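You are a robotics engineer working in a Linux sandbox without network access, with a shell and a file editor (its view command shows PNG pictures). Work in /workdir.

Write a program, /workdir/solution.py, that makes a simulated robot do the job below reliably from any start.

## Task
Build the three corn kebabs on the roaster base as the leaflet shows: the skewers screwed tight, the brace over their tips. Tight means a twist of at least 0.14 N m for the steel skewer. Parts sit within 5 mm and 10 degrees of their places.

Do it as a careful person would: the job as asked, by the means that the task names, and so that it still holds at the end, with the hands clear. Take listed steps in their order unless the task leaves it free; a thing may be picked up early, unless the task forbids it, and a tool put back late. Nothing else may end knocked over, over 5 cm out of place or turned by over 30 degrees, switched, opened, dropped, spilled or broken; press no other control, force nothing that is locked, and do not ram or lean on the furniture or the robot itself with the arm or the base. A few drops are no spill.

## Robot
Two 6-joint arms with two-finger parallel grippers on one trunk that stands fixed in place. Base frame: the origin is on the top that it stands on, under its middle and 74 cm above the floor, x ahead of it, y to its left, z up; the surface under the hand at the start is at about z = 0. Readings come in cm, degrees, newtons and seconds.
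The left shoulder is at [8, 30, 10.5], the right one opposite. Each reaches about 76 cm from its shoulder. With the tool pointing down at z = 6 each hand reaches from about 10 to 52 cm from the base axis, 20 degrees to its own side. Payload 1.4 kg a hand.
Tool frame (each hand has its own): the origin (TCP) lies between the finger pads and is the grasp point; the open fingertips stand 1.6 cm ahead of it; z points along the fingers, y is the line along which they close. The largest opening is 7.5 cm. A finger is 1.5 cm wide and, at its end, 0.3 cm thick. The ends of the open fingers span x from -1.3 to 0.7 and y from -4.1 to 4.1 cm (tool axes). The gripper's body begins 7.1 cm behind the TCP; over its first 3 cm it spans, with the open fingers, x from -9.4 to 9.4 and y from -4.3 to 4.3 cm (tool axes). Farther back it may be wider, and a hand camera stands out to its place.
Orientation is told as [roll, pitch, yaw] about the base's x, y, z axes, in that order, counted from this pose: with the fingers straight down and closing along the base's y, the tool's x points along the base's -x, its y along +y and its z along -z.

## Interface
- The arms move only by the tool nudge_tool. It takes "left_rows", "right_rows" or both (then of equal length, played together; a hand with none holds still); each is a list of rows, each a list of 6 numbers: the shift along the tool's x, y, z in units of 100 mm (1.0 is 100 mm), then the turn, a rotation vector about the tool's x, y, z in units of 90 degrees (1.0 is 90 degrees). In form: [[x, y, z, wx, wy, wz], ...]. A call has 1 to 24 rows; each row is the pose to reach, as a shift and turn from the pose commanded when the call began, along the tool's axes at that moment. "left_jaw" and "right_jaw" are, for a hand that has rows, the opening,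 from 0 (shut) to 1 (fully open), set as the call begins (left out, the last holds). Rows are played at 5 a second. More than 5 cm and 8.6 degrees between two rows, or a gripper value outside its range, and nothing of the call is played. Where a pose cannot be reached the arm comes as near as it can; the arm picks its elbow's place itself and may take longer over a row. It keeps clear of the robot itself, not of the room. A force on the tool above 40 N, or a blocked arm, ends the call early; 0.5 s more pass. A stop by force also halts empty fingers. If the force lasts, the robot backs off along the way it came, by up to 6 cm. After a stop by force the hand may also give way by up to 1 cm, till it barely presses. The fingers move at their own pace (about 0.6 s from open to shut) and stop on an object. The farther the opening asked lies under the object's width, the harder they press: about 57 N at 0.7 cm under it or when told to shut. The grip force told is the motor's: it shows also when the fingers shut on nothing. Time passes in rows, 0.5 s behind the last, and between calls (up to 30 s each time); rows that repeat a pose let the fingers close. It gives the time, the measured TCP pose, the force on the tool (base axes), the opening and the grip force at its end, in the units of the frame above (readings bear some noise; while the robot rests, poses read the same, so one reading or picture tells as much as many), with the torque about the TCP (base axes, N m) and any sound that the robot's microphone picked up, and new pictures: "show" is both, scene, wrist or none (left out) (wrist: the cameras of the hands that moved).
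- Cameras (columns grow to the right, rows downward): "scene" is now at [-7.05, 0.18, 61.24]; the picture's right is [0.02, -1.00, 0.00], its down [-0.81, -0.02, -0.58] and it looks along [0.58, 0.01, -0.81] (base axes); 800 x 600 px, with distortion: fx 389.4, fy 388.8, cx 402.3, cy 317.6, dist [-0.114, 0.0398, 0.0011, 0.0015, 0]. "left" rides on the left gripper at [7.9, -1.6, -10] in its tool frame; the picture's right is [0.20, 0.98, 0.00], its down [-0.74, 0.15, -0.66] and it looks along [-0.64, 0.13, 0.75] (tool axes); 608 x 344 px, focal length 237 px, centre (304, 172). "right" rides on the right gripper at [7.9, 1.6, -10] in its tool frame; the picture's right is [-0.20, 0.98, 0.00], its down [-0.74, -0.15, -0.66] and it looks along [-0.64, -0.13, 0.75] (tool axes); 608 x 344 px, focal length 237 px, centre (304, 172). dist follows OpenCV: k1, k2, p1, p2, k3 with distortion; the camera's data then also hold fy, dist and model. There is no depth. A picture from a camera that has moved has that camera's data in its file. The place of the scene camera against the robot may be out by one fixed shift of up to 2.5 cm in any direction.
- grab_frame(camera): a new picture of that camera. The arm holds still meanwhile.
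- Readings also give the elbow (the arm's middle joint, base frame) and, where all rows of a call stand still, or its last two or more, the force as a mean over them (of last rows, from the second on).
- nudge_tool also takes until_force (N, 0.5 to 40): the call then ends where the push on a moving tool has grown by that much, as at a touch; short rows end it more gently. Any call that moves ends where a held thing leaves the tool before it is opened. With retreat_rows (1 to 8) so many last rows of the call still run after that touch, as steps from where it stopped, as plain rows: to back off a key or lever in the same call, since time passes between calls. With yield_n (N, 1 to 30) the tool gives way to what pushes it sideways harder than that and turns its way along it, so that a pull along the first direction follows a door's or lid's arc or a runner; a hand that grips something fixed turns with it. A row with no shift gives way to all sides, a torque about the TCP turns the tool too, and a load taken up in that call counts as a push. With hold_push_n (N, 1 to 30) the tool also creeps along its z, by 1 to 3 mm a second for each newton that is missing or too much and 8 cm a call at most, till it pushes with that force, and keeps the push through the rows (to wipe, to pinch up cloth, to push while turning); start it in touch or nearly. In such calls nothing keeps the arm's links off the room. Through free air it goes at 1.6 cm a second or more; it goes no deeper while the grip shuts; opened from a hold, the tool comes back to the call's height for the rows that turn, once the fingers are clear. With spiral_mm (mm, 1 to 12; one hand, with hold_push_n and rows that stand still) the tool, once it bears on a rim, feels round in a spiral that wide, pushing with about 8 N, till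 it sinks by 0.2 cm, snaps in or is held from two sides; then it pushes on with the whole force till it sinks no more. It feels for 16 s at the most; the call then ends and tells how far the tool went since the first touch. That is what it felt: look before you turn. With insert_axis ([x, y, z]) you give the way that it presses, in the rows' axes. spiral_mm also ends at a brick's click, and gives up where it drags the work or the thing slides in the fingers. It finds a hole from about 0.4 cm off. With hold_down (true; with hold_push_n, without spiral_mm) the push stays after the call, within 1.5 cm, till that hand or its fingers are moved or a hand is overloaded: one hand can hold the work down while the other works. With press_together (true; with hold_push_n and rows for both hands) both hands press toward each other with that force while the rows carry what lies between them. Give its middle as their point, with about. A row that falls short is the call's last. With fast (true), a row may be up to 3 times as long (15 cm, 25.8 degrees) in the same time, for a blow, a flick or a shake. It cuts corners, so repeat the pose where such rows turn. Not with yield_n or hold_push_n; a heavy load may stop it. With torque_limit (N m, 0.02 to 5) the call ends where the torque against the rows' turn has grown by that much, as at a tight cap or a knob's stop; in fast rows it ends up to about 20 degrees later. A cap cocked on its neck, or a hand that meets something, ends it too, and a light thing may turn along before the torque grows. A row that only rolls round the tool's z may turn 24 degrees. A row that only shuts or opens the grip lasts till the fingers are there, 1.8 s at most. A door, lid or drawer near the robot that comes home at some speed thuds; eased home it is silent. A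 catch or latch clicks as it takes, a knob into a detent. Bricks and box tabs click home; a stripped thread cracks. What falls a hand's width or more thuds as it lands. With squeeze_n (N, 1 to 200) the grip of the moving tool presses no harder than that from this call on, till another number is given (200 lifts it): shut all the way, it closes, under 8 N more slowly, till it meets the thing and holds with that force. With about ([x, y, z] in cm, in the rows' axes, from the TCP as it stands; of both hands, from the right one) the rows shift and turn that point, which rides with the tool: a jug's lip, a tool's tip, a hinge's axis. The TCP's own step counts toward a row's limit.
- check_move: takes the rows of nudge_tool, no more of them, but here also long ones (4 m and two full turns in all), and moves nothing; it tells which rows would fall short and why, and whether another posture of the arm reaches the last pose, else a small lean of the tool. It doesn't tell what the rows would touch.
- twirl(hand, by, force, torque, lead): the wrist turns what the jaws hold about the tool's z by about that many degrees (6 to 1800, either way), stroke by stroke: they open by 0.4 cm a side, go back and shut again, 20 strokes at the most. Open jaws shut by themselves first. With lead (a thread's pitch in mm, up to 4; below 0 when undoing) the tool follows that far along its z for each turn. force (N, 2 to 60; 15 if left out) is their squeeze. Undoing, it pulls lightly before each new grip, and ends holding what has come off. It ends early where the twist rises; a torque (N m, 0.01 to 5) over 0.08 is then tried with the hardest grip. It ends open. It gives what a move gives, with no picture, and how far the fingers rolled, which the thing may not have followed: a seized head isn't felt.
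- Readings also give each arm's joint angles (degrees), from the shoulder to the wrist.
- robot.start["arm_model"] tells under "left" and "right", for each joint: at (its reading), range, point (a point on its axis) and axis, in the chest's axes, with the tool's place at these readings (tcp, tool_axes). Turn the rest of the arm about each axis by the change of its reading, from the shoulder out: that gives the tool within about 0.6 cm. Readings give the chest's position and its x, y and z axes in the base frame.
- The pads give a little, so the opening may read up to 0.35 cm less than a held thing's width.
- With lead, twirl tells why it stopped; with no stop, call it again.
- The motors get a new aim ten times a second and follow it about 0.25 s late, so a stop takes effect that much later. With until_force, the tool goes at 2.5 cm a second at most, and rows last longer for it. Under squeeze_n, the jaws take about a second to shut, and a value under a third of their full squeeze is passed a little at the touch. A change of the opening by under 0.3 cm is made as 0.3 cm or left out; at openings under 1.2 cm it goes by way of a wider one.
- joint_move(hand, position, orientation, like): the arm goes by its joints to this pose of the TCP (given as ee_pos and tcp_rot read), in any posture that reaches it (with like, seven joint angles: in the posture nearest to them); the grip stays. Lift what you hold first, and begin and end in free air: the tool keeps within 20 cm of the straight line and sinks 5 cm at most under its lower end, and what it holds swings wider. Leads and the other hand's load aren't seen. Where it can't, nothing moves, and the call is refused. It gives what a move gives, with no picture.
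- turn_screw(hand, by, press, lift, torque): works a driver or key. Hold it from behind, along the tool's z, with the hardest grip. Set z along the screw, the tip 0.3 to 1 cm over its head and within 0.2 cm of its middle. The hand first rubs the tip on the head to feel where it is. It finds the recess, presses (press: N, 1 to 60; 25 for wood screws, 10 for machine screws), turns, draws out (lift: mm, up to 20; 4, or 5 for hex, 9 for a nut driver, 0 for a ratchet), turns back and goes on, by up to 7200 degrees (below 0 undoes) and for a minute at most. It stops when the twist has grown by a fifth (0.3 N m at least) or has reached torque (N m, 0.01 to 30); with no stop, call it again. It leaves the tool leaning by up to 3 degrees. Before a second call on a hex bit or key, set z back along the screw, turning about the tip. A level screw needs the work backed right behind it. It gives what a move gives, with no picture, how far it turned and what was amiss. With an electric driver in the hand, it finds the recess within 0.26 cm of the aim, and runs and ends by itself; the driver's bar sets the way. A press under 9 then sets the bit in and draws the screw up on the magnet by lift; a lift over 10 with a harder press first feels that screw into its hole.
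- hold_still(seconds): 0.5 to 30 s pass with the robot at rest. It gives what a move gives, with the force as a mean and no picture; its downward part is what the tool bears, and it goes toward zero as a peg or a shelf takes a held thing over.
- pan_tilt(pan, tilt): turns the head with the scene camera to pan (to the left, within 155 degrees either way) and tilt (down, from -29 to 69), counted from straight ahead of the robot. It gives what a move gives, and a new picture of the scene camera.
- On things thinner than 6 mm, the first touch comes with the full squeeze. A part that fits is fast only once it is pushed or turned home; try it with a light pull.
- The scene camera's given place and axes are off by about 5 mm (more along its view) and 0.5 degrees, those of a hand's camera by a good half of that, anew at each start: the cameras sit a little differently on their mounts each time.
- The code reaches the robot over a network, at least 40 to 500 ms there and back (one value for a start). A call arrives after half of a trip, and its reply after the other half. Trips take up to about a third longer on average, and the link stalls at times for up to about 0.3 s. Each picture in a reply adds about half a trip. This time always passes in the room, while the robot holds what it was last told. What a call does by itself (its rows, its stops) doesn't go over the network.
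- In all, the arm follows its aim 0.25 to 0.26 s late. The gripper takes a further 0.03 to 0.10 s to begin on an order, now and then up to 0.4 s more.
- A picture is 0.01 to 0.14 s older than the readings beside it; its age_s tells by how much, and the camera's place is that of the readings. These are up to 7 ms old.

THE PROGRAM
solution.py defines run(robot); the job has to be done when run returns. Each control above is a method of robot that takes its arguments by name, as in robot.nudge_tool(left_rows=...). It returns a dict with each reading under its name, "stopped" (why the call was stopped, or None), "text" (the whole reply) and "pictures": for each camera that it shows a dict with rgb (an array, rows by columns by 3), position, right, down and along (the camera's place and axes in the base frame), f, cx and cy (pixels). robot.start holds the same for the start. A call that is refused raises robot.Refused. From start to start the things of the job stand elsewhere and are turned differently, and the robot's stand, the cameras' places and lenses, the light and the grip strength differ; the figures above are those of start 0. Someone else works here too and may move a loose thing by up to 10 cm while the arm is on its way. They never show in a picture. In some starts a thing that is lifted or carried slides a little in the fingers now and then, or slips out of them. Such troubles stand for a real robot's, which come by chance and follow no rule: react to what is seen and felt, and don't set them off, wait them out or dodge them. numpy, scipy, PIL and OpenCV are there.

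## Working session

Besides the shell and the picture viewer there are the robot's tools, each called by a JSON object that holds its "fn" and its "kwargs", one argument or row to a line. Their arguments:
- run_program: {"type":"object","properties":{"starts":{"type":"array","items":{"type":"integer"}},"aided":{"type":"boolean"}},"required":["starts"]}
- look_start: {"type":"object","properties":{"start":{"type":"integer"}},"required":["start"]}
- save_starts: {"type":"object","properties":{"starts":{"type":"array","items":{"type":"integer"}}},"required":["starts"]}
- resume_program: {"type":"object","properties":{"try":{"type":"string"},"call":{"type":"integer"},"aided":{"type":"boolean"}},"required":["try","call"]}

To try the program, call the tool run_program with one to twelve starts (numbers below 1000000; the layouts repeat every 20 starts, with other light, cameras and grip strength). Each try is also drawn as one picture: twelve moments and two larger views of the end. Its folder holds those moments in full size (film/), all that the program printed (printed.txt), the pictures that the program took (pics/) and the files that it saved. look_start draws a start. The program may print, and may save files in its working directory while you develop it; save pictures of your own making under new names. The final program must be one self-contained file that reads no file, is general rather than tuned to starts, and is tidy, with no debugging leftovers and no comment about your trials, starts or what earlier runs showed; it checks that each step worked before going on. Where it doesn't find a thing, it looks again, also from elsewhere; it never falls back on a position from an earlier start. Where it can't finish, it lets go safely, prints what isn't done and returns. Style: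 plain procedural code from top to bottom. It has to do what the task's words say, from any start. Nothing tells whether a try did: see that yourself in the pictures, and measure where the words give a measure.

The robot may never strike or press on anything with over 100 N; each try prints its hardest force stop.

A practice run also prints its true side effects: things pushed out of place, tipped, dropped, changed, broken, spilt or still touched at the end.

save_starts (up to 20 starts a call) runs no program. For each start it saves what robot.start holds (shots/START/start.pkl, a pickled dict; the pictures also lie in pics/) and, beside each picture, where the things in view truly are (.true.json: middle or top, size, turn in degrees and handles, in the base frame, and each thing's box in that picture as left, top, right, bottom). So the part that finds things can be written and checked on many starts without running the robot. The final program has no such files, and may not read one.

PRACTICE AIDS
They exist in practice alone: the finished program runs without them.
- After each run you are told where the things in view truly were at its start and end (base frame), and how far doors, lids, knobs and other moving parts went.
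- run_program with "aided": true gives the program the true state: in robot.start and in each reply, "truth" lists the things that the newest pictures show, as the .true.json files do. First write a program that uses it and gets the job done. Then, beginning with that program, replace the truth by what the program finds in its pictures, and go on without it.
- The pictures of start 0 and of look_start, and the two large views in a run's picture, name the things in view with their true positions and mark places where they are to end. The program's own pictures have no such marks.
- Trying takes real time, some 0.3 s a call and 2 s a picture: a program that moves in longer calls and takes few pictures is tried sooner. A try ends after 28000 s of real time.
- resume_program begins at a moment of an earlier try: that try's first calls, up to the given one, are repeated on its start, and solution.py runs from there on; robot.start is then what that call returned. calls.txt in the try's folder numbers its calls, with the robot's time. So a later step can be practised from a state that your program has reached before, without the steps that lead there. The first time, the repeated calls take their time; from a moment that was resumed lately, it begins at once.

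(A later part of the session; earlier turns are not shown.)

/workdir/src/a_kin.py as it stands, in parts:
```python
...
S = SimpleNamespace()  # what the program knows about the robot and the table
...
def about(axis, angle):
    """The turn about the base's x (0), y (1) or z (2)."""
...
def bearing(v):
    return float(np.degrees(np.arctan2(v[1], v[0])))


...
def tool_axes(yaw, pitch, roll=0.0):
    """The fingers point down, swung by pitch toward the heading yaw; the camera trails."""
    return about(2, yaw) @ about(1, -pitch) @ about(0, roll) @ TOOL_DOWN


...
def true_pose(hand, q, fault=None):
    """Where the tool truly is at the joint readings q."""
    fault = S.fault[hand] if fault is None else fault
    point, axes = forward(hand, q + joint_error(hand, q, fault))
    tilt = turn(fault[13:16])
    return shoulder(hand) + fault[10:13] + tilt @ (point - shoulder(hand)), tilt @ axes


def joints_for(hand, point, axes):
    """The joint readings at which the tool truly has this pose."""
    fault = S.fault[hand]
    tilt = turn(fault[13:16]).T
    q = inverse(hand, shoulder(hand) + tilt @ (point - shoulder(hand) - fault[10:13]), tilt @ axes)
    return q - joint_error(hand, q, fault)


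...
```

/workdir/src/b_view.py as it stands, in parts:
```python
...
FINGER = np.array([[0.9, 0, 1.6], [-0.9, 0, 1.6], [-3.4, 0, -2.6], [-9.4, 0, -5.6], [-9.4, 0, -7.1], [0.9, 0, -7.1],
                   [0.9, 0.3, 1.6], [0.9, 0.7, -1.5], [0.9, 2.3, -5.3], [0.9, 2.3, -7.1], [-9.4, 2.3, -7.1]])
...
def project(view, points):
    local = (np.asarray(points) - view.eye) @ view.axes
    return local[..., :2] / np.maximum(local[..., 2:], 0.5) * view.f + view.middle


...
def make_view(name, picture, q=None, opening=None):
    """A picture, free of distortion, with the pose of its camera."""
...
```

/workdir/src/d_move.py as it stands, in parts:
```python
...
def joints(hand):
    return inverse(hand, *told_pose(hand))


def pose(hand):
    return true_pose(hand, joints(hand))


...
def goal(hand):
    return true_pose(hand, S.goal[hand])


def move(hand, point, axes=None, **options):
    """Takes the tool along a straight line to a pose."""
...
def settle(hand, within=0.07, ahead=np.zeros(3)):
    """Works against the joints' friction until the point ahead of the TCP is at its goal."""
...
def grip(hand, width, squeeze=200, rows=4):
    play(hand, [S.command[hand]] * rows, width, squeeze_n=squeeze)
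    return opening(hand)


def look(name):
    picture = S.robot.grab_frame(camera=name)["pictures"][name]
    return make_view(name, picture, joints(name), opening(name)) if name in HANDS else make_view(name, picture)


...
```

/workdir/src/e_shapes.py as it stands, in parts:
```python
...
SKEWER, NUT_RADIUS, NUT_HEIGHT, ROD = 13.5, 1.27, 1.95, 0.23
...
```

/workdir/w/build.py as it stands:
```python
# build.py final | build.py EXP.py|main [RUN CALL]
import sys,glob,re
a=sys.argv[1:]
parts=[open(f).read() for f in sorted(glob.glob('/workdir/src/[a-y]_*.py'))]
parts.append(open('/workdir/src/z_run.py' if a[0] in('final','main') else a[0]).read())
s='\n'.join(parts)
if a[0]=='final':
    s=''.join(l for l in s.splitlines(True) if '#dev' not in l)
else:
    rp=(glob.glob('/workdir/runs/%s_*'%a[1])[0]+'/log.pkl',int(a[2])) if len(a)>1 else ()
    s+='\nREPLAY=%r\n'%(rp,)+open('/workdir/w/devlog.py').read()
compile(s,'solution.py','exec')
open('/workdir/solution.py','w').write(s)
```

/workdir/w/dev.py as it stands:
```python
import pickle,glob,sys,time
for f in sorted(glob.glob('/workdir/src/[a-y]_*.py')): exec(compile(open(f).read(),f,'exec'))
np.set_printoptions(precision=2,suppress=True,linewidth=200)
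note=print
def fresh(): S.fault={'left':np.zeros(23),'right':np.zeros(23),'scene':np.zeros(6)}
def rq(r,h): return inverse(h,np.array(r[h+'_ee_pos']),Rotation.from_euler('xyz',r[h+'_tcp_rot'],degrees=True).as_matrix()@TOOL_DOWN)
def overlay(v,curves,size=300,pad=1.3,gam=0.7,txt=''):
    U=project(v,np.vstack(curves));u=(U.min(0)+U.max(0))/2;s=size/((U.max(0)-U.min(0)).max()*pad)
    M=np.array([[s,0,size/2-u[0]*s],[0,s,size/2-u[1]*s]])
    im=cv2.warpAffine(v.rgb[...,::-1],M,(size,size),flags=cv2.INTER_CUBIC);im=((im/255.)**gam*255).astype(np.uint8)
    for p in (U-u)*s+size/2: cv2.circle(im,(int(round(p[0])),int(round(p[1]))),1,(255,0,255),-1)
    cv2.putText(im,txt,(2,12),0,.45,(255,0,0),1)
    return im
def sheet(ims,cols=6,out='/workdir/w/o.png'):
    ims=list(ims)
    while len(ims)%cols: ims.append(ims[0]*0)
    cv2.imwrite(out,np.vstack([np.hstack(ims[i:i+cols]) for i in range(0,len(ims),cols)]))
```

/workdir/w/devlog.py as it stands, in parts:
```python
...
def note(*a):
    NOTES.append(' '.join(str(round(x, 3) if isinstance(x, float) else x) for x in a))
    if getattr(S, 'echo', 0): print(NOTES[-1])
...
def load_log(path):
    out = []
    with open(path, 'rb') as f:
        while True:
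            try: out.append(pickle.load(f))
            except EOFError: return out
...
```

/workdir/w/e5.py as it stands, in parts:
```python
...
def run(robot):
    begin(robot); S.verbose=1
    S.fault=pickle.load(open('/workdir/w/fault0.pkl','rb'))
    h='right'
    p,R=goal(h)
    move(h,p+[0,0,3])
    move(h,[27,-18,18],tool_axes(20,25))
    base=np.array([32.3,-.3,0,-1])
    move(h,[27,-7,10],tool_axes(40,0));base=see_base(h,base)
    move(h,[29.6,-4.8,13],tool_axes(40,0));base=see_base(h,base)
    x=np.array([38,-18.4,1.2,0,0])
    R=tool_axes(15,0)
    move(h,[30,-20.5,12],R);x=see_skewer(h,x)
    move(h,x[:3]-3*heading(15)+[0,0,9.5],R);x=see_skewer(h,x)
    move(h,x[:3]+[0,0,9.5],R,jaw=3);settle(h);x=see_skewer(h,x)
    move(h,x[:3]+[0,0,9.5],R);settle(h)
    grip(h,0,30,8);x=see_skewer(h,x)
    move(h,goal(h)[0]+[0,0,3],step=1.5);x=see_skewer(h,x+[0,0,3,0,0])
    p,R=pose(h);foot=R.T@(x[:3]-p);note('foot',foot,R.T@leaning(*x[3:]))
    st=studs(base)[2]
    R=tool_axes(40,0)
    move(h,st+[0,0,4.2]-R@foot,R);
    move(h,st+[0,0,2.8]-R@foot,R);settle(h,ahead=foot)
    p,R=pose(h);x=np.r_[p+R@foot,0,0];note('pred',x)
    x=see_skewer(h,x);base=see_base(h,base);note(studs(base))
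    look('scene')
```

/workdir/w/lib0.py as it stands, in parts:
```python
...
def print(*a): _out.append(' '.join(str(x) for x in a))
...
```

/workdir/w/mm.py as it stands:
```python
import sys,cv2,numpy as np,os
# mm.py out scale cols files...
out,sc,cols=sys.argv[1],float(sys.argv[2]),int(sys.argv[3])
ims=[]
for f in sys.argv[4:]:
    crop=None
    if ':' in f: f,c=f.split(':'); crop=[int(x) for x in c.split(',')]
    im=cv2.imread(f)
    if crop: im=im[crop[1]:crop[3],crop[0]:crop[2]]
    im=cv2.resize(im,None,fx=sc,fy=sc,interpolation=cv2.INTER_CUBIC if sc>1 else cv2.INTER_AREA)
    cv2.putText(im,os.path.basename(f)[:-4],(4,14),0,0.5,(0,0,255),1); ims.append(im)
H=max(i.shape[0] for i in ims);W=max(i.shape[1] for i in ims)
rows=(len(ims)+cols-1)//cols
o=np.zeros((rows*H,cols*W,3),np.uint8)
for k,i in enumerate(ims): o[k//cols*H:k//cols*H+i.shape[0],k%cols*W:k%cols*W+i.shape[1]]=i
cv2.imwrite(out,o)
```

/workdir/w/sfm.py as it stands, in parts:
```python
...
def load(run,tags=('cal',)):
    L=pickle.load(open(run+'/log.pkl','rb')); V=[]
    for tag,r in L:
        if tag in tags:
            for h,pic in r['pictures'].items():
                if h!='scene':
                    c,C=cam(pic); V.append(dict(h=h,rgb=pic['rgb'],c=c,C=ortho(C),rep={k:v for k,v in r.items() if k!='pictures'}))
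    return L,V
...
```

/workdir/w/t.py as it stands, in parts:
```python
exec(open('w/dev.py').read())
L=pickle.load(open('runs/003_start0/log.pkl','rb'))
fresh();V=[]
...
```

View /workdir/w/o.png

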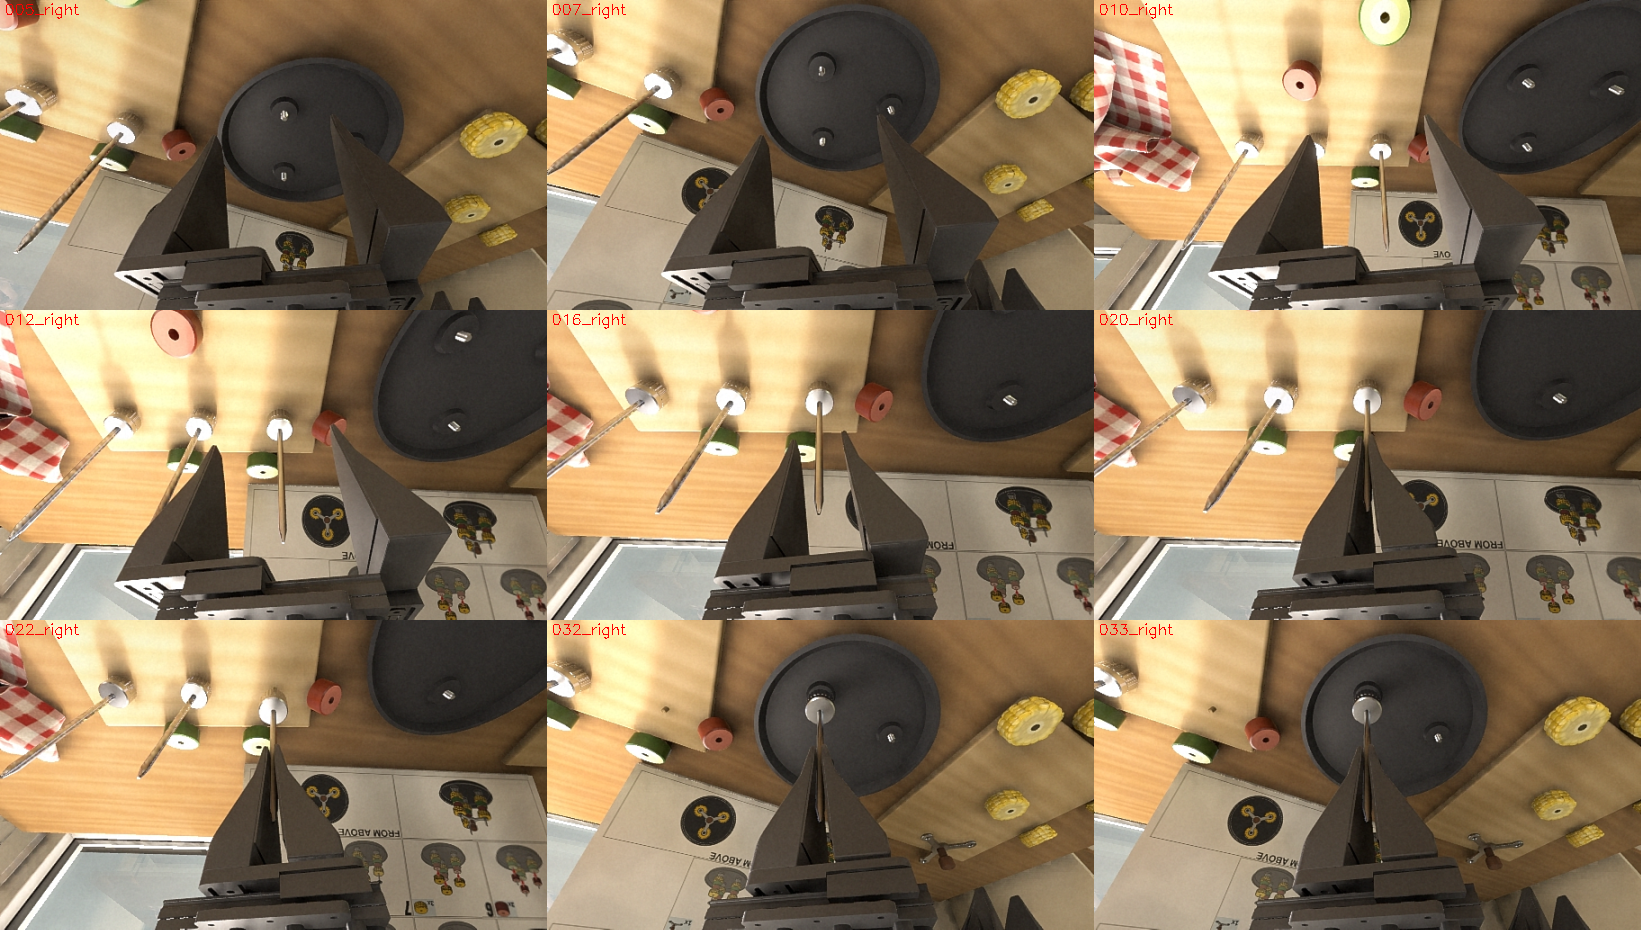

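```bash
cd /workdir; cp w/e5.py w/e6.py; cat >> w/e6.py <<'E'
    def foot_now():
        p,R=pose(h);note('   foot',p+R@foot,'tcp',p,'yaw',bearing(-R[:,0]))
    move(h,goal(h)[0]+[.1,.1,-.2]);foot_now()
    for k in range(7):
        move(h,goal(h)[0]+[0,0,-.25]);foot_now()
    look(h)
    for k in range(4):
        S.reply=robot.twirl(hand=h,by=360,force=20,torque=0.16,lead=1.0);foot_now()
        look(h)
E
python3 w/build.py w/e6.py 005 28
```

```text
(no output)
```

{"fn": "resume_program", "kwargs": {
  "try": "005_start0",
  "call": 28,
  "aided": true
}}

```text
start 0: the program ran to its end; ended at 290 s after 17 calls; force stops 0; side effects: none; picture: runs/006_start0/film.png
truly, at the start (base frame, cm): roaster base middle [32.3, -0.3, 1.2], turned -91.0 degrees; corn wheel middle [17.2, 22.6, 1.1], turned -91.0 degrees; corn wheel middle [23.6, 39.6, 1.8], turned 86.0 degrees; corn wheel middle [33.3, 38.7, 2.0], turned 150.0 degrees; zucchini round middle [24.8, -19.4, 2.1], turned -102.0 degrees; zucchini round middle [44.3, -19.9, 1.5], turned 102.0 degrees; zucchini round middle [44.0, -29.1, 1.7], turned -16.0 degrees; sausage round middle [38.4, -13.2, 1.7], turned -8.0 degrees; sausage round middle [30.4, -26.6, 2.2], turned -87.0 degrees; sausage round middle [12.9, -19.8, 1.0], turned -147.0 degrees; corn wheel middle [15.4, 30.6, 1.1], turned -167.0 degrees; corn wheel middle [30.7, 25.7, 2.3], turned -90.0 degrees; corn wheel middle [21.6, 14.8, 2.3], turned -99.0 degrees; skewer brace middle [45.9, 28.9, 3.2], turned -77.0 degrees; steel skewer middle [38.1, -18.4, 8.0], turned -87.0 degrees; steel skewer middle [38.4, -26.2, 8.0], turned -87.0 degrees
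truly, at the end (base frame, cm): roaster base middle [32.3, -0.3, 1.2], turned -91.0 degrees; corn wheel middle [17.2, 22.6, 1.1], turned -91.0 degrees; corn wheel middle [23.6, 39.6, 1.8], turned 86.0 degrees; corn wheel middle [33.3, 38.7, 2.0], turned 150.0 degrees; zucchini round middle [24.8, -19.4, 2.1], turned -102.0 degrees; zucchini round middle [44.3, -19.9, 1.5], turned 102.0 degrees; zucchini round middle [44.0, -29.1, 1.7], turned -16.0 degrees; sausage round middle [38.4, -13.2, 1.7], turned -8.0 degrees; sausage round middle [30.4, -26.6, 2.2], turned -87.0 degrees; sausage round middle [12.9, -19.8, 1.0], turned -147.0 degrees; corn wheel middle [15.4, 30.6, 1.1], turned -167.0 degrees; corn wheel middle [30.7, 25.7, 2.3], turned -90.0 degrees; corn wheel middle [21.6, 14.8, 2.3], turned -99.0 degrees; skewer brace middle [45.9, 28.9, 3.2], turned -77.0 degrees; steel skewer middle [29.6, -4.8, 8.0], turned -48.0 degrees; steel skewer middle [38.4, -26.2, 8.0], turned -87.0 degrees
```

```bash
cd /workdir; tail -n +34 runs/006_start0/out.txt; python3 w/mm.py w/o.png 0.9 3 $(ls runs/006_start0/pics/*right.png | tail -5)
```

```text
   foot [29.17 -4.92  2.71] tcp [29.11 -4.84 12.25] yaw 39.804
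  #30 t39 nudge_tool r [29.63, -4.96, 12.22] F[1.5, 1.6, -0.3] T[-0.02, 0.04, -0.02] w0.43 g30 
   foot [29.35 -4.8   2.58] tcp [29.26 -4.78 12.12] yaw 39.704
  #31 t40 nudge_tool r [29.59, -4.94, 11.96] F[0.5, 0.8, -2.0] T[0.01, 0.01, -0.03] w0.43 g30 
   foot [29.3  -4.79  2.32] tcp [29.22 -4.76 11.86] yaw 39.904
  #32 t41 nudge_tool r [29.61, -4.94, 11.63] F[0.0, 0.1, -0.9] T[-0.02, 0.02, -0.04] w0.43 g30 
   foot [29.32 -4.79  1.99] tcp [29.24 -4.76 11.53] yaw 39.904
  #33 t42 nudge_tool r [29.61, -4.96, 11.23] F[0.3, 1.6, 0.7] T[0.02, 0.12, -0.02] w0.43 g30 
   foot [29.32 -4.84  1.59] tcp [29.24 -4.78 11.13] yaw 40.004
  #34 t43 nudge_tool r [29.58, -4.92, 11.2] F[0.3, 0.7, 2.6] T[0.05, 0.15, 0.01] w0.43 g30 
   foot [29.29 -4.8   1.56] tcp [29.21 -4.74 11.1 ] yaw 40.104
  #35 t44 nudge_tool r [29.61, -4.94, 11.21] F[2.0, 2.1, 4.3] T[0.02, 0.13, -0.01] w0.43 g29 
   foot [29.32 -4.82  1.57] tcp [29.24 -4.76 11.11] yaw 40.004
  #36 t46 nudge_tool r [29.6, -4.95, 11.2] F[1.5, 0.8, 3.4] T[-0.04, 0.17, 0.01] w0.43 g30 
   foot [29.38 -4.74  1.56] tcp [29.23 -4.77 11.1 ] yaw 40.004
  #38 t91 twirl r [29.81, -4.74, 10.85] F[-0.4, 0.3, 0.2] T[-0.05, 0.0, 0.02] w1.12 g0  fingers rolled: 360.0 strokes: 7
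   foot [29.58 -4.46  1.21] tcp [29.43 -4.56 10.74] yaw 40.803
  #40 t153 twirl r [29.69, -4.96, 10.09] F[-0.6, -0.3, 0.1] T[0.01, 0.02, 0.0] w1.09 g0  fingers rolled: 360.0 strokes: 9
   foot [29.35 -4.69  0.45] tcp [29.32 -4.78  9.99] yaw 38.504
  #42 t226 twirl r [29.85, -4.76, 9.42] F[0.3, -0.4, -0.1] T[0.01, -0.02, -0.01] w3.10 g0 it turns too hard, or the strokes slip, at about 0.15 N m fingers rolled: 288.0 strokes: 9
   foot [29.22 -4.52 -0.19] tcp [29.43 -4.75  9.35] yaw 96.399
  #44 t289 twirl r [29.8, -4.83, 9.16] F[0.3, 0.0, 0.4] T[0.02, 0.01, -0.01] w7.49 g0 the twist at the wrist rose to the torque asked for fingers rolled: 177.0 strokes: 5
   foot [29.27 -4.72 -0.45] tcp [29.37 -4.8   9.09] yaw 89.304
cpu 0.898
```

View /workdir/w/o.png

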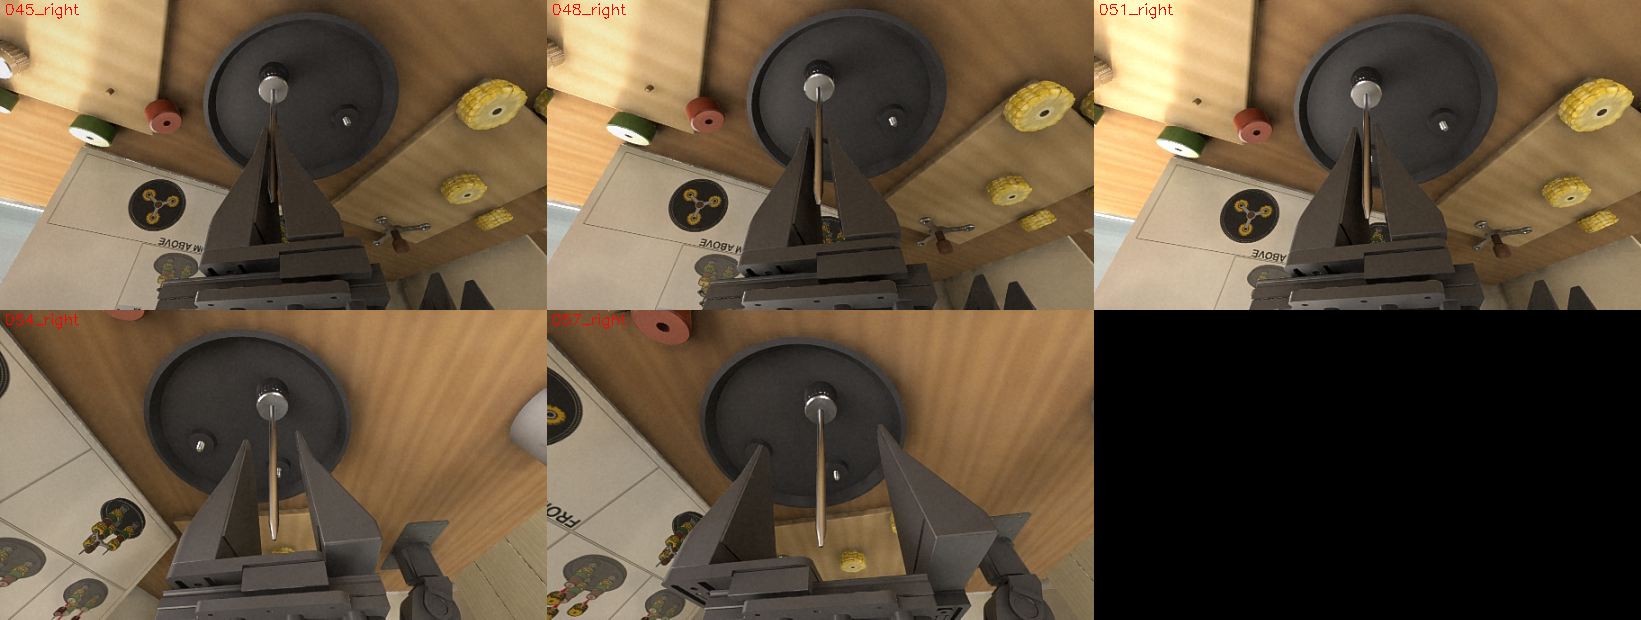

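```bash
cd /workdir; tail -3 runs/006_start0/calls.txt; python3 - <<'E'
exec(open('w/dev.py').read())
exec(open('w/devlog.py').read().split('_run = run')[0])
L=load_log('runs/006_start0/log.pkl')
for n,(name,kw,r) in enumerate(L):
    if r.get('truth') and n>20:
        print(n,[t for t in r['truth'] if 'skewer' in t['name'] and abs(t['centre'][1])<9])
print(L[44][2]['text'])
E
cp w/e6.py w/e7.py; cat >> w/e7.py <<'E'
    S.command[h]=S.goal[h]=joints(h)
    def yaw():
        look(h);note('      TRUE',[(t['centre'],t['yaw']) for t in robot.truth if t['name']=='steel skewer' and abs(t['centre'][1])<9])
    def arc(a,**kw):
        p,R=goal(h);b=bearing(-pose(h)[1][:,0])
        move(h,p,about(2,-a)@R,**kw);note('      turned',b-bearing(-pose(h)[1][:,0]))
    c=np.array([29.3,-4.78,0])
    move(h,c+[0,0,11],tool_axes(80,0),jaw=2);settle(h)
    arc(20,step=1);arc(20,step=1);arc(-40)
    for lim in (.12,.16,.2,.3):
        move(h,c+[0,0,11],tool_axes(80,0),jaw=2);settle(h)
        grip(h,0,200,6);note('limit',lim)
        arc(40,step=1,torque_limit=lim);yaw()
        grip(h,2)
E
python3 w/build.py w/e7.py 006 45
```

```text
43 226.6 s grab_frame
44 288.7 s twirl
45 289.1 s grab_frame
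21 [{'name': 'steel skewer', 'centre': [29.6, -4.9, 9.4], 'size': [2.6, 2.6, 13.5], 'yaw': -62.0, 'tilt': 1, 'foot_top_z': [2.6, 16.1]}]
22 [{'name': 'steel skewer', 'centre': [29.6, -4.9, 9.3], 'size': [2.6, 2.6, 13.5], 'yaw': -62.0, 'tilt': 1, 'foot_top_z': [2.6, 16.1]}]
23 [{'name': 'steel skewer', 'centre': [29.6, -4.7, 9.3], 'size': [2.6, 2.6, 13.5], 'yaw': -62.0, 'tilt': 0, 'foot_top_z': [2.6, 16.1]}]
24 [{'name': 'steel skewer', 'centre': [29.5, -4.8, 9.4], 'size': [2.6, 2.6, 13.5], 'yaw': -63.0, 'tilt': 1, 'foot_top_z': [2.6, 16.1]}]
25 [{'name': 'steel skewer', 'centre': [29.5, -4.8, 9.4], 'size': [2.6, 2.6, 13.5], 'yaw': -63.0, 'tilt': 1, 'foot_top_z': [2.6, 16.1]}]
26 [{'name': 'steel skewer', 'centre': [29.5, -4.8, 9.4], 'size': [2.6, 2.6, 13.5], 'yaw': -63.0, 'tilt': 1, 'foot_top_z': [2.6, 16.1]}]
27 [{'name': 'steel skewer', 'centre': [29.5, -4.8, 9.4], 'size': [2.6, 2.6, 13.5], 'yaw': -63.0, 'tilt': 1, 'foot_top_z': [2.6, 16.1]}]
28 [{'name': 'steel skewer', 'centre': [29.5, -4.8, 9.4], 'size': [2.6, 2.6, 13.5], 'yaw': -63.0, 'tilt': 1, 'foot_top_z': [2.6, 16.1]}]
29 [{'name': 'steel skewer', 'centre': [29.5, -4.8, 9.4], 'size': [2.6, 2.6, 13.5], 'yaw': -63.0, 'tilt': 1, 'foot_top_z': [2.6, 16.1]}]
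30 [{'name': 'steel skewer', 'centre': [29.6, -4.7, 9.2], 'size': [2.6, 2.6, 13.5], 'yaw': -63.0, 'tilt': 0, 'foot_top_z': [2.5, 16.0]}]
31 [{'name': 'steel skewer', 'centre': [29.6, -4.7, 9.0], 'size': [2.6, 2.6, 13.5], 'yaw': -62.0, 'tilt': 1, 'foot_top_z': [2.3, 15.8]}]
32 [{'name': 'steel skewer', 'centre': [29.6, -4.7, 8.7], 'size': [2.6, 2.6, 13.5], 'yaw': -62.0, 'tilt': 1, 'foot_top_z': [1.9, 15.4]}]
33 [{'name': 'steel skewer', 'centre': [29.6, -4.8, 8.3], 'size': [2.6, 2.6, 13.5], 'yaw': -63.0, 'tilt': 0, 'foot_top_z': [1.5, 15.0]}]
34 [{'name': 'steel skewer', 'centre': [29.6, -4.8, 8.3], 'size': [2.6, 2.6, 13.5], 'yaw': -63.0, 'tilt': 0, 'foot_top_z': [1.5, 15.0]}]
35 [{'name': 'steel skewer', 'centre': [29.6, -4.8, 8.3], 'size': [2.6, 2.6, 13.5], 'yaw': -63.0, 'tilt': 0, 'foot_top_z': [1.5, 15.0]}]
36 [{'name': 'steel skewer', 'centre': [29.6, -4.8, 8.3], 'size': [2.6, 2.6, 13.5], 'yaw': -63.0, 'tilt': 0, 'foot_top_z': [1.5, 15.0]}]
37 [{'name': 'steel skewer', 'centre': [29.6, -4.8, 8.3], 'size': [2.6, 2.6, 13.5], 'yaw': -63.0, 'tilt': 0, 'foot_top_z': [1.5, 15.0]}]
38 [{'name': 'steel skewer', 'centre': [29.6, -4.8, 8.2], 'size': [2.6, 2.6, 13.5], 'yaw': -108.0, 'tilt': 0, 'foot_top_z': [1.4, 14.9]}]
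39 [{'name': 'steel skewer', 'centre': [29.6, -4.8, 8.2], 'size': [2.6, 2.6, 13.5], 'yaw': -108.0, 'tilt': 0, 'foot_top_z': [1.4, 14.9]}]
40 [{'name': 'steel skewer', 'centre': [29.6, -4.8, 8.0], 'size': [2.6, 2.6, 13.5], 'yaw': 178.0, 'tilt': 0, 'foot_top_z': [1.3, 14.8]}]
41 [{'name': 'steel skewer', 'centre': [29.6, -4.8, 8.0], 'size': [2.6, 2.6, 13.5], 'yaw': 178.0, 'tilt': 0, 'foot_top_z': [1.3, 14.8]}]
42 [{'name': 'steel skewer', 'centre': [29.6, -4.8, 8.0], 'size': [2.6, 2.6, 13.5], 'yaw': -48.0, 'tilt': 0, 'foot_top_z': [1.2, 14.7]}]
43 [{'name': 'steel skewer', 'centre': [29.6, -4.8, 8.0], 'size': [2.6, 2.6, 13.5], 'yaw': -48.0, 'tilt': 0, 'foot_top_z': [1.2, 14.7]}]
44 [{'name': 'steel skewer', 'centre': [29.6, -4.8, 8.0], 'size': [2.6, 2.6, 13.5], 'yaw': -48.0, 'tilt': 0, 'foot_top_z': [1.2, 14.7]}]
45 [{'name': 'steel skewer', 'centre': [29.6, -4.8, 8.0], 'size': [2.6, 2.6, 13.5], 'yaw': -48.0, 'tilt': 0, 'foot_top_z': [1.2, 14.7]}]
time: 288.7
left_ee_pos: [39.71, 29.66, 12.0]
left_tcp_rot: [-0.3, 0.8, -0.1]
left_ft_force: [-0.8, 0.3, 0.7]
left_mean force: [-0.22, 0.2, -0.01]
left_wrist_torque: [-0.01, 0.01, -0.04]
left_width: 7.49
left_gripper_force: 0.2
left_joint angles: [0.4, 25.3, 0.0, 74.8, 80.7, 89.7, 0.3]
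left_elbow: [19.3, 29.9, 34.41]
right_ee_pos: [29.8, -4.83, 9.16]
right_tcp_rot: [1.0, -1.3, 91.2]
right_ft_force: [0.3, 0.0, 0.4]
right_mean force: [-0.35, -0.7, -0.41]
right_wrist_torque: [0.02, 0.01, -0.01]
right_width: 7.49
right_gripper_force: 0.0
right_joint angles: [50.5, 23.6, 0.0, 83.4, 72.7, 88.4, -40.7]
right_elbow: [14.0, -20.3, 34.69]
chest position: [0.02, 0.0, 10.51]
chest axes: [[1.0, 0.0, 0.0], [0.0, 1.0, 0.0], [0.0, 0.0, 1.0]]
head pan, tilt: [1.2, 54.3]
fingers rolled: 177.0
strokes: 5
stopped: the twist at the wrist rose to the torque asked for
```

{"fn": "resume_program", "kwargs": {
  "try": "006_start0",
  "call": 45,
  "aided": true
}}

```text
start 0: the program ran to its end; ended at 350 s after 30 calls; force stops 0; side effects: none; picture: runs/007_start0/film.png
truly, at the start (base frame, cm): roaster base middle [32.3, -0.3, 1.2], turned -91.0 degrees; corn wheel middle [17.2, 22.6, 1.1], turned -91.0 degrees; corn wheel middle [23.6, 39.6, 1.8], turned 86.0 degrees; corn wheel middle [33.3, 38.7, 2.0], turned 150.0 degrees; zucchini round middle [24.8, -19.4, 2.1], turned -102.0 degrees; zucchini round middle [44.3, -19.9, 1.5], turned 102.0 degrees; zucchini round middle [44.0, -29.1, 1.7], turned -16.0 degrees; sausage round middle [38.4, -13.2, 1.7], turned -8.0 degrees; sausage round middle [30.4, -26.6, 2.2], turned -87.0 degrees; sausage round middle [12.9, -19.8, 1.0], turned -147.0 degrees; corn wheel middle [15.4, 30.6, 1.1], turned -167.0 degrees; corn wheel middle [30.7, 25.7, 2.3], turned -90.0 degrees; corn wheel middle [21.6, 14.8, 2.3], turned -99.0 degrees; skewer brace middle [45.9, 28.9, 3.2], turned -77.0 degrees; steel skewer middle [38.1, -18.4, 8.0], turned -87.0 degrees; steel skewer middle [38.4, -26.2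, 8.0], turned -87.0 degrees
truly, at the end (base frame, cm): roaster base middle [32.2, -0.3, 1.2], turned -91.0 degrees; corn wheel middle [17.2, 22.6, 1.1], turned -91.0 degrees; corn wheel middle [23.6, 39.6, 1.8], turned 86.0 degrees; corn wheel middle [33.3, 38.7, 2.0], turned 150.0 degrees; zucchini round middle [24.8, -19.4, 2.1], turned -102.0 degrees; zucchini round middle [44.3, -19.9, 1.5], turned 102.0 degrees; zucchini round middle [44.0, -29.1, 1.7], turned -16.0 degrees; sausage round middle [38.4, -13.2, 1.7], turned -8.0 degrees; sausage round middle [30.4, -26.6, 2.2], turned -87.0 degrees; sausage round middle [12.9, -19.8, 1.0], turned -147.0 degrees; corn wheel middle [15.4, 30.6, 1.1], turned -167.0 degrees; corn wheel middle [30.7, 25.7, 2.3], turned -90.0 degrees; corn wheel middle [21.6, 14.8, 2.3], turned -99.0 degrees; skewer brace middle [45.9, 28.9, 3.2], turned -77.0 degrees; steel skewer middle [29.6, -4.8, 8.0], turned -48.0 degrees; steel skewer middle [38.4, -26.2, 8.0], turned -87.0 degrees
```

```bash
cd /workdir; tail -n +53 runs/007_start0/out.txt
```

```text
  #42 t226 twirl r [29.85, -4.76, 9.42] F[0.3, -0.4, -0.1] T[0.01, -0.02, -0.01] w3.10 g0 it turns too hard, or the strokes slip, at about 0.15 N m fingers rolled: 288.0 strokes: 9
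   foot [29.22 -4.52 -0.19] tcp [29.43 -4.75  9.35] yaw 96.399
  #44 t289 twirl r [29.8, -4.83, 9.16] F[0.3, 0.0, 0.4] T[0.02, 0.01, -0.01] w7.49 g0 the twist at the wrist rose to the torque asked for fingers rolled: 177.0 strokes: 5
   foot [29.27 -4.72 -0.45] tcp [29.37 -4.8   9.09] yaw 89.304
  #46 t291 nudge_tool r [29.69, -4.84, 11.06] F[1.4, 2.4, 0.5] T[-0.02, 0.0, 0.0] w5.02 g0 
  #47 t294 nudge_tool r [29.62, -4.92, 11.13] F[0.0, 0.8, 0.0] T[0.0, -0.03, 0.01] w2.01 g0 
      turned 19.699
  #48 t296 nudge_tool r [29.65, -4.93, 11.16] F[0.3, 0.8, -0.1] T[0.01, 0.01, 0.04] w2.01 g0 
      turned 19.898
  #49 t298 nudge_tool r [29.89, -4.92, 10.98] F[-1.3, -2.9, -0.5] T[0.04, 0.0, -0.05] w2.01 g0 
      turned -39.099
  #50 t299 nudge_tool r [29.83, -4.86, 10.98] F[0.0, 0.0, -0.1] T[0.04, 0.0, 0.01] w2.01 g0 
  #51 t300 nudge_tool r [29.76, -4.81, 11.01] F[0.6, -0.2, -0.9] T[0.0, -0.03, 0.0] w2.01 g0 
  #52 t302 nudge_tool r [29.74, -4.84, 11.07] F[1.8, 0.6, 1.1] T[-0.01, 0.0, 0.03] w2.01 g0 
  #53 t304 nudge_tool r [29.71, -4.83, 11.08] F[2.5, -0.5, 0.1] T[0.07, 0.5, -0.01] w0.40 g57 
limit 0.12
  #54 t308 nudge_tool r [29.66, -5.03, 11.09] F[0.4, -0.6, 0.5] T[0.05, 0.03, -0.05] w0.40 g57 stopped in row 9 (right hand): the torque grew by the amount asked; the commanded pose is now the measured one
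      turned 29.699
      TRUE [([29.6, -4.8, 8.0], -48.0)]
  #56 t310 nudge_tool r [29.67, -5.03, 11.09] F[-0.7, -0.3, 0.1] T[0.0, -0.01, 0.03] w1.98 g0 
  #57 t312 nudge_tool r [29.81, -5.05, 10.91] F[0.2, 0.1, 0.1] T[0.01, -0.03, -0.03] w1.98 g0 
  #58 t313 nudge_tool r [29.7, -4.88, 11.05] F[1.7, 2.0, -0.5] T[0.03, 0.0, -0.01] w1.98 g0 
  #59 t316 nudge_tool r [29.71, -4.83, 11.05] F[2.8, 1.5, 1.5] T[-0.06, 0.51, 0.05] w0.40 g57 
limit 0.16
  #60 t321 nudge_tool r [29.63, -5.02, 11.04] F[1.9, 0.1, 1.7] T[0.18, 0.24, 0.07] w0.40 g58 
      turned 39.498
      TRUE [([29.6, -4.8, 8.0], -48.0)]
  #62 t323 nudge_tool r [29.63, -5.02, 11.04] F[0.3, 0.1, -0.5] T[0.03, 0.01, -0.01] w1.98 g0 
  #63 t325 nudge_tool r [29.92, -4.92, 10.91] F[1.1, 1.5, 0.0] T[0.0, -0.01, -0.05] w1.98 g0 
  #64 t326 nudge_tool r [29.72, -4.89, 11.12] F[-0.8, -1.5, -1.2] T[0.03, 0.0, 0.01] w1.98 g0 
  #65 t329 nudge_tool r [29.73, -4.87, 11.13] F[2.3, 0.2, 1.2] T[0.05, 0.45, 0.01] w0.40 g57 
limit 0.2
  #66 t334 nudge_tool r [29.62, -4.99, 11.16] F[2.6, 1.2, 2.3] T[0.18, 0.24, 0.1] w0.40 g57 
      turned 39.198
      TRUE [([29.6, -4.8, 8.0], -48.0)]
  #68 t336 nudge_tool r [29.64, -5.04, 11.04] F[0.0, -0.4, 0.7] T[0.02, 0.02, 0.03] w1.98 g0 
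  #69 t339 nudge_tool r [30.01, -4.87, 10.88] F[0.4, 1.1, 1.2] T[0.02, 0.0, -0.03] w1.98 g0 
  #70 t340 nudge_tool r [29.61, -4.87, 11.14] F[1.3, 0.5, 1.3] T[0.04, -0.04, 0.06] w1.98 g0 
  #71 t341 nudge_tool r [29.66, -4.86, 11.09] F[-0.1, 0.2, -0.4] T[-0.04, 0.0, -0.01] w1.98 g0 
  #72 t343 nudge_tool r [29.7, -4.86, 11.09] F[1.1, -0.7, 1.2] T[0.0, 0.48, 0.02] w0.40 g57 
limit 0.3
  #73 t347 nudge_tool r [29.63, -5.06, 11.14] F[0.0, -1.2, -0.3] T[0.06, 0.12, 0.12] w0.40 g57 
      turned 39.297
      TRUE [([29.5, -4.8, 8.0], -48.0)]
  #75 t350 nudge_tool r [29.61, -5.03, 11.13] F[-0.3, 0.7, 0.6] T[0.01, -0.02, 0.04] w1.98 g0 
cpu 0.785
```

```bash
cd /workdir
cat > w/t2.py <<'E'
exec(open('w/dev.py').read())
from scipy.spatial import ConvexHull
L=pickle.load(open('runs/003_start0/log.pkl','rb'))
S.fault=pickle.load(open('w/fault0.pkl','rb'))
def box(x,y,z): return np.array([[a,b,c] for a in x for b in y for c in z],float)
exec(open('/tmp/parts.py').read())
ims=[]
for t,r in L:
    if t=='g':
        for h,p in r['pictures'].items():
            v=make_view(h,p,*((rq(r,h),r[h+'_width']) if h!='scene' else ()))
            P,R=true_pose('right',rq(r,'right'))
            c=project(v,P+R@[-1,0,-9]);s=560/(v.f*30/((P+R@[-1,0,-9]-v.eye)@v.axes[:,2]))
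            M=np.array([[s,0,280-c[0]*s],[0,s,280-c[1]*s]])
            im=cv2.warpAffine(v.rgb[...,::-1],M,(560,560),flags=cv2.INTER_CUBIC);im=((im/255.)**.6*255).astype(np.uint8)
            for k,part in enumerate(PARTS):
                u=(project(v,P+part@R.T)-c)*s+280
                cv2.polylines(im,[cv2.convexHull(u.astype(np.int32))],True,[(255,0,255),(0,255,0),(0,0,255),(255,255,0),(0,255,255),(255,0,0)][k%6],1)
            cv2.putText(im,h+str(np.round(R.T@(v.eye-P))),(2,14),0,.5,(255,0,0),1)
            ims.append(im)
sheet(ims,3)
E
cat > /tmp/parts.py <<'E'
PARTS=[(FINGER+[0,3.75,0])*[1,s,1] for s in (1,-1)]+[box((-9.4,.9),(-4.3,4.3),(-6.5,-10)),box((-8.4,-.4),(-4,4),(-10,-20)),box((6.4,9.6),(0,3.2),(-8.6,-12)),box((-1,8),(0,3.2),(-11.5,-13.5))]
E
python3 w/t2.py
```

```text
(no output)
```

View /workdir/w/o.png

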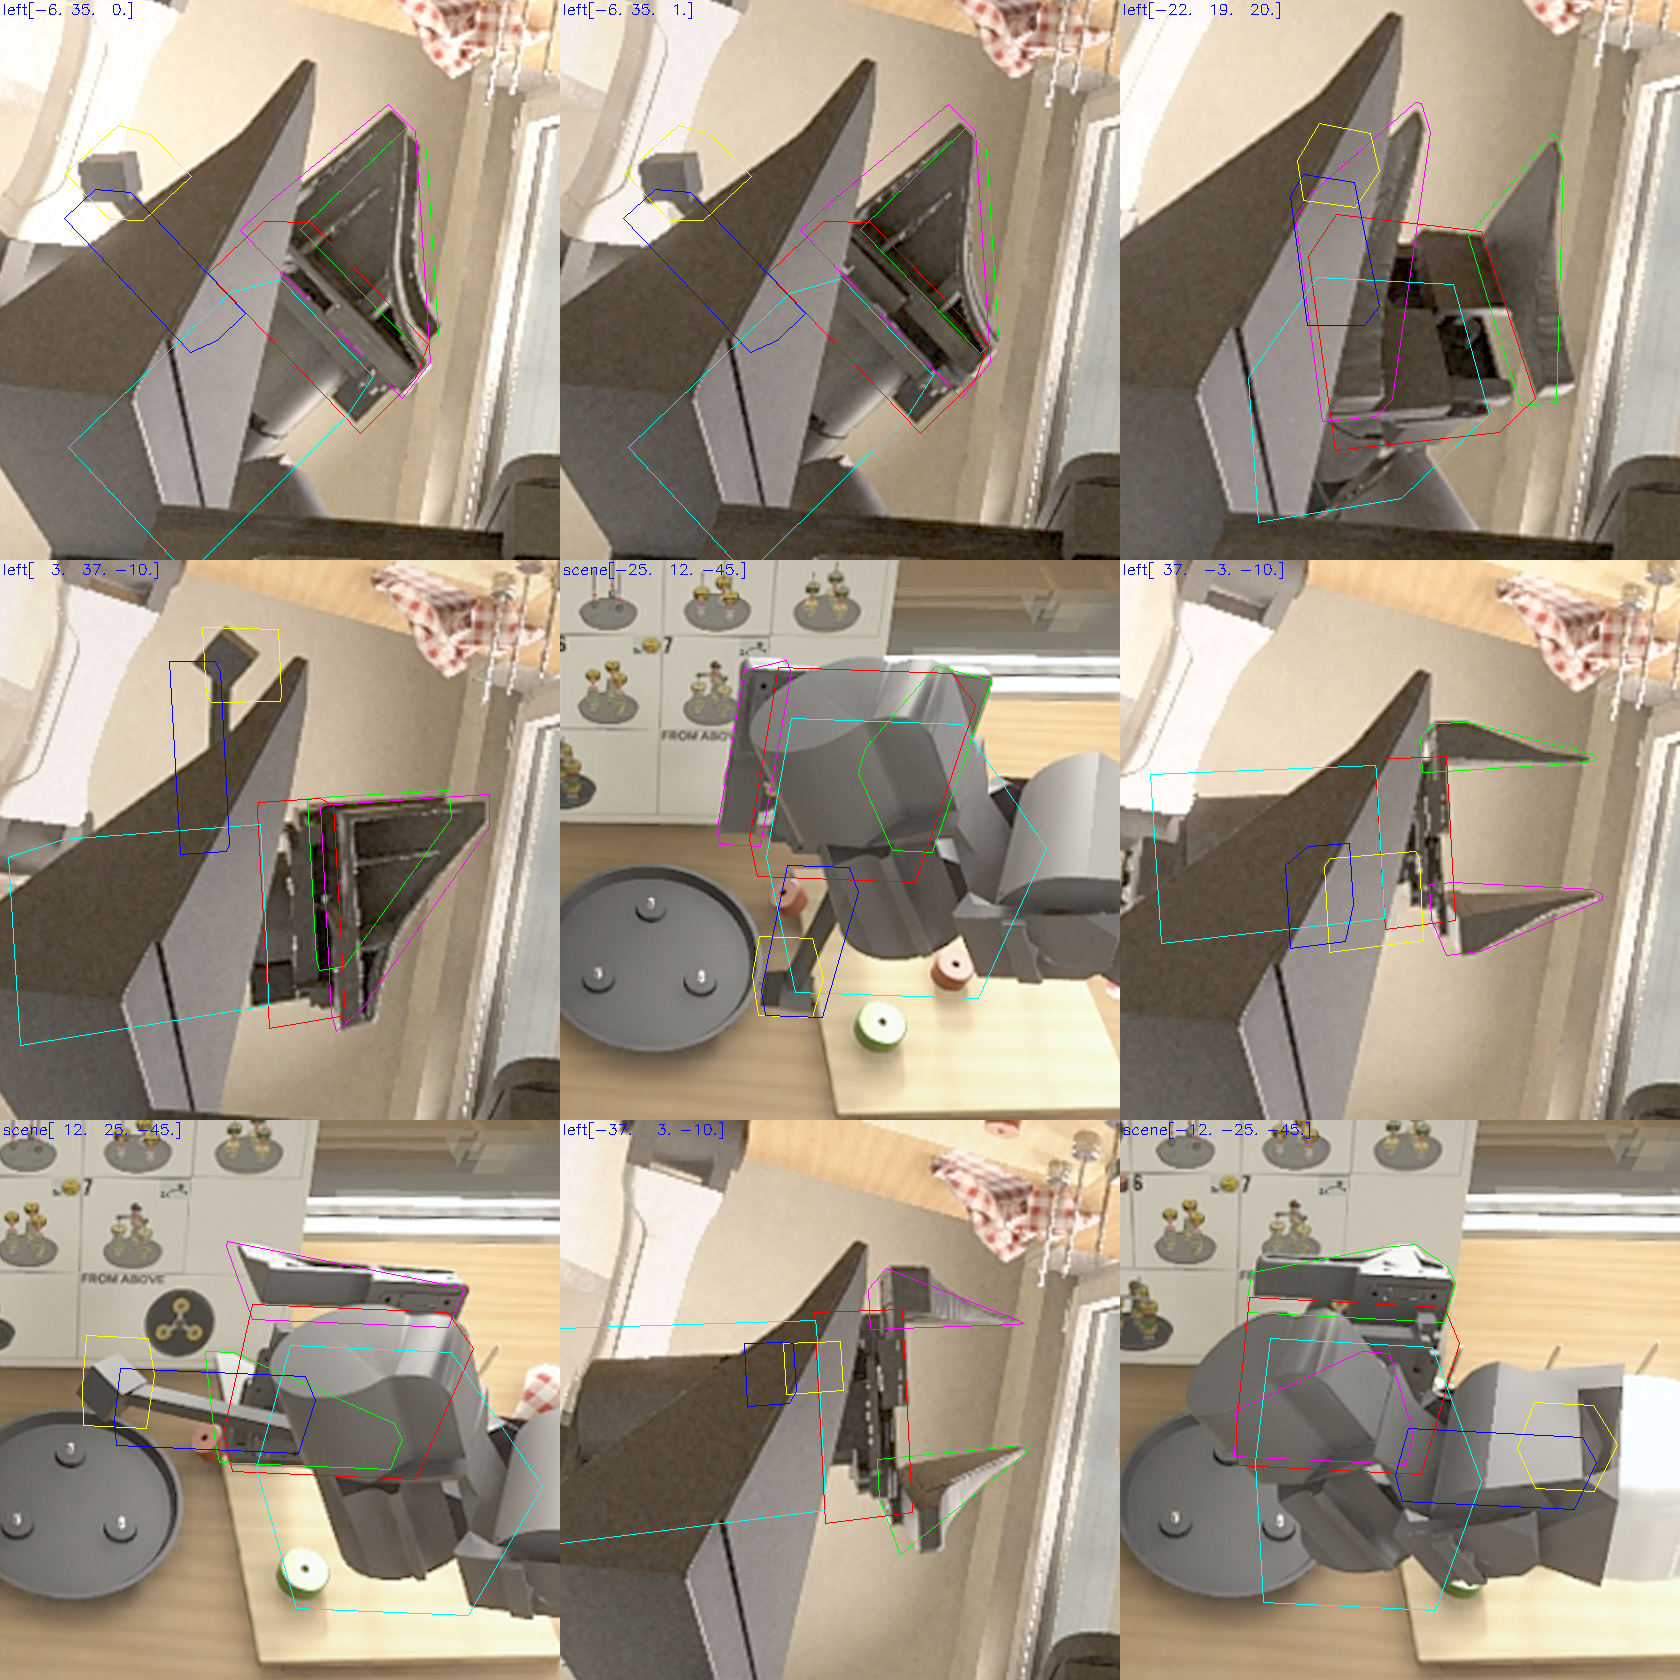

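```bash
cd /workdir; cp w/e7.py w/e8.py; cat >> w/e8.py <<'E'
    def yaw():
        note('      TRUE',[(t['centre'],t['yaw']) for t in robot.truth if t['name'] in('steel skewer','roaster base') and abs(t['centre'][1])<9])
    move(h,c+[0,0,10],tool_axes(-10,0),jaw=4.5)
    move(h,c+[0,0,9.5],tool_axes(-10,-22))
    move(h,c+[0,0,5],tool_axes(-10,-22));look(h)
    for lim in (.15,.2,.27,.35,.5,.7,1.):
        move(h,c+[0,0,3.6],tool_axes(-10,-22),jaw=4);settle(h)
        if lim==.15: look(h)
        grip(h,0,45,5);note('limit',lim)
        arc(20,step=.5,torque_limit=lim);yaw()
        grip(h,4,rows=2);yaw()
    look('scene')
E
python3 w/build.py w/e8.py 007 75; python3 -c "
exec(open('w/dev.py').read())
S.fault=pickle.load(open('w/fault0.pkl','rb'))
for z,y,p in ((10,-10,0),(9.5,-10,-22),(3.6,-10,-22),(3.6,-30,-22)): print(joints_for('right',np.array([29.3,-4.78,z]),tool_axes(y,p)))
"
```

```text
[ 40.96  21.4   84.48  73.64   0.44 -49.06]
[ 34.45  36.24  70.29  88.91  16.01 -40.4 ]
[ 34.45  38.54  80.08  76.82  16.01 -40.4 ]
[ 31.36  30.8   92.39  67.1   19.99 -57.63]
```

{"fn": "resume_program", "kwargs": {
  "try": "007_start0",
  "call": 75,
  "aided": true
}}

```text
start 0: the program ran to its end; ended at 353 s after 1 calls; force stops 0; side effects: none; picture: runs/008_start0/film.png
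truly, at the start (base frame, cm): roaster base middle [32.3, -0.3, 1.2], turned -91.0 degrees; corn wheel middle [17.2, 22.6, 1.1], turned -91.0 degrees; corn wheel middle [23.6, 39.6, 1.8], turned 86.0 degrees; corn wheel middle [33.3, 38.7, 2.0], turned 150.0 degrees; zucchini round middle [24.8, -19.4, 2.1], turned -102.0 degrees; zucchini round middle [44.3, -19.9, 1.5], turned 102.0 degrees; zucchini round middle [44.0, -29.1, 1.7], turned -16.0 degrees; sausage round middle [38.4, -13.2, 1.7], turned -8.0 degrees; sausage round middle [30.4, -26.6, 2.2], turned -87.0 degrees; sausage round middle [12.9, -19.8, 1.0], turned -147.0 degrees; corn wheel middle [15.4, 30.6, 1.1], turned -167.0 degrees; corn wheel middle [30.7, 25.7, 2.3], turned -90.0 degrees; corn wheel middle [21.6, 14.8, 2.3], turned -99.0 degrees; skewer brace middle [45.9, 28.9, 3.2], turned -77.0 degrees; steel skewer middle [38.1, -18.4, 8.0], turned -87.0 degrees; steel skewer middle [38.4, -26.2, 8.0], turned -87.0 degrees
truly, at the end (base frame, cm): roaster base middle [32.2, -0.3, 1.2], turned -91.0 degrees; corn wheel middle [17.2, 22.6, 1.1], turned -91.0 degrees; corn wheel middle [23.6, 39.6, 1.8], turned 86.0 degrees; corn wheel middle [33.3, 38.7, 2.0], turned 150.0 degrees; zucchini round middle [24.8, -19.4, 2.1], turned -102.0 degrees; zucchini round middle [44.3, -19.9, 1.5], turned 102.0 degrees; zucchini round middle [44.0, -29.1, 1.7], turned -16.0 degrees; sausage round middle [38.4, -13.2, 1.7], turned -8.0 degrees; sausage round middle [30.4, -26.6, 2.2], turned -87.0 degrees; sausage round middle [12.9, -19.8, 1.0], turned -147.0 degrees; corn wheel middle [15.4, 30.6, 1.1], turned -167.0 degrees; corn wheel middle [30.7, 25.7, 2.3], turned -90.0 degrees; corn wheel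 middle [21.6, 14.8, 2.3], turned -99.0 degrees; skewer brace middle [45.9, 28.9, 3.2], turned -77.0 degrees; steel skewer middle [29.6, -4.8, 8.0], turned -48.0 degrees; steel skewer middle [38.4, -26.2, 8.0], turned -87.0 degrees
Traceback (most recent call last):
  File "solution.py", line 738, in run
    try: _run(Tape(robot, *REPLAY))
         ~~~~^^^^^^^^^^^^^^^^^^^^^^
  File "solution.py", line 671, in run
    move(h,c+[0,0,9.5],tool_axes(-10,-22))
    ~~~~^^^^^^^^^^^^^^^^^^^^^^^^^^^^^^^^^^
  File "solution.py", line 538, in move
    raise Trouble(f"the {hand} hand does not reach {np.round(point)}")
<run_path>.Trouble: the right hand does not reach [29. -5. 10.]
```

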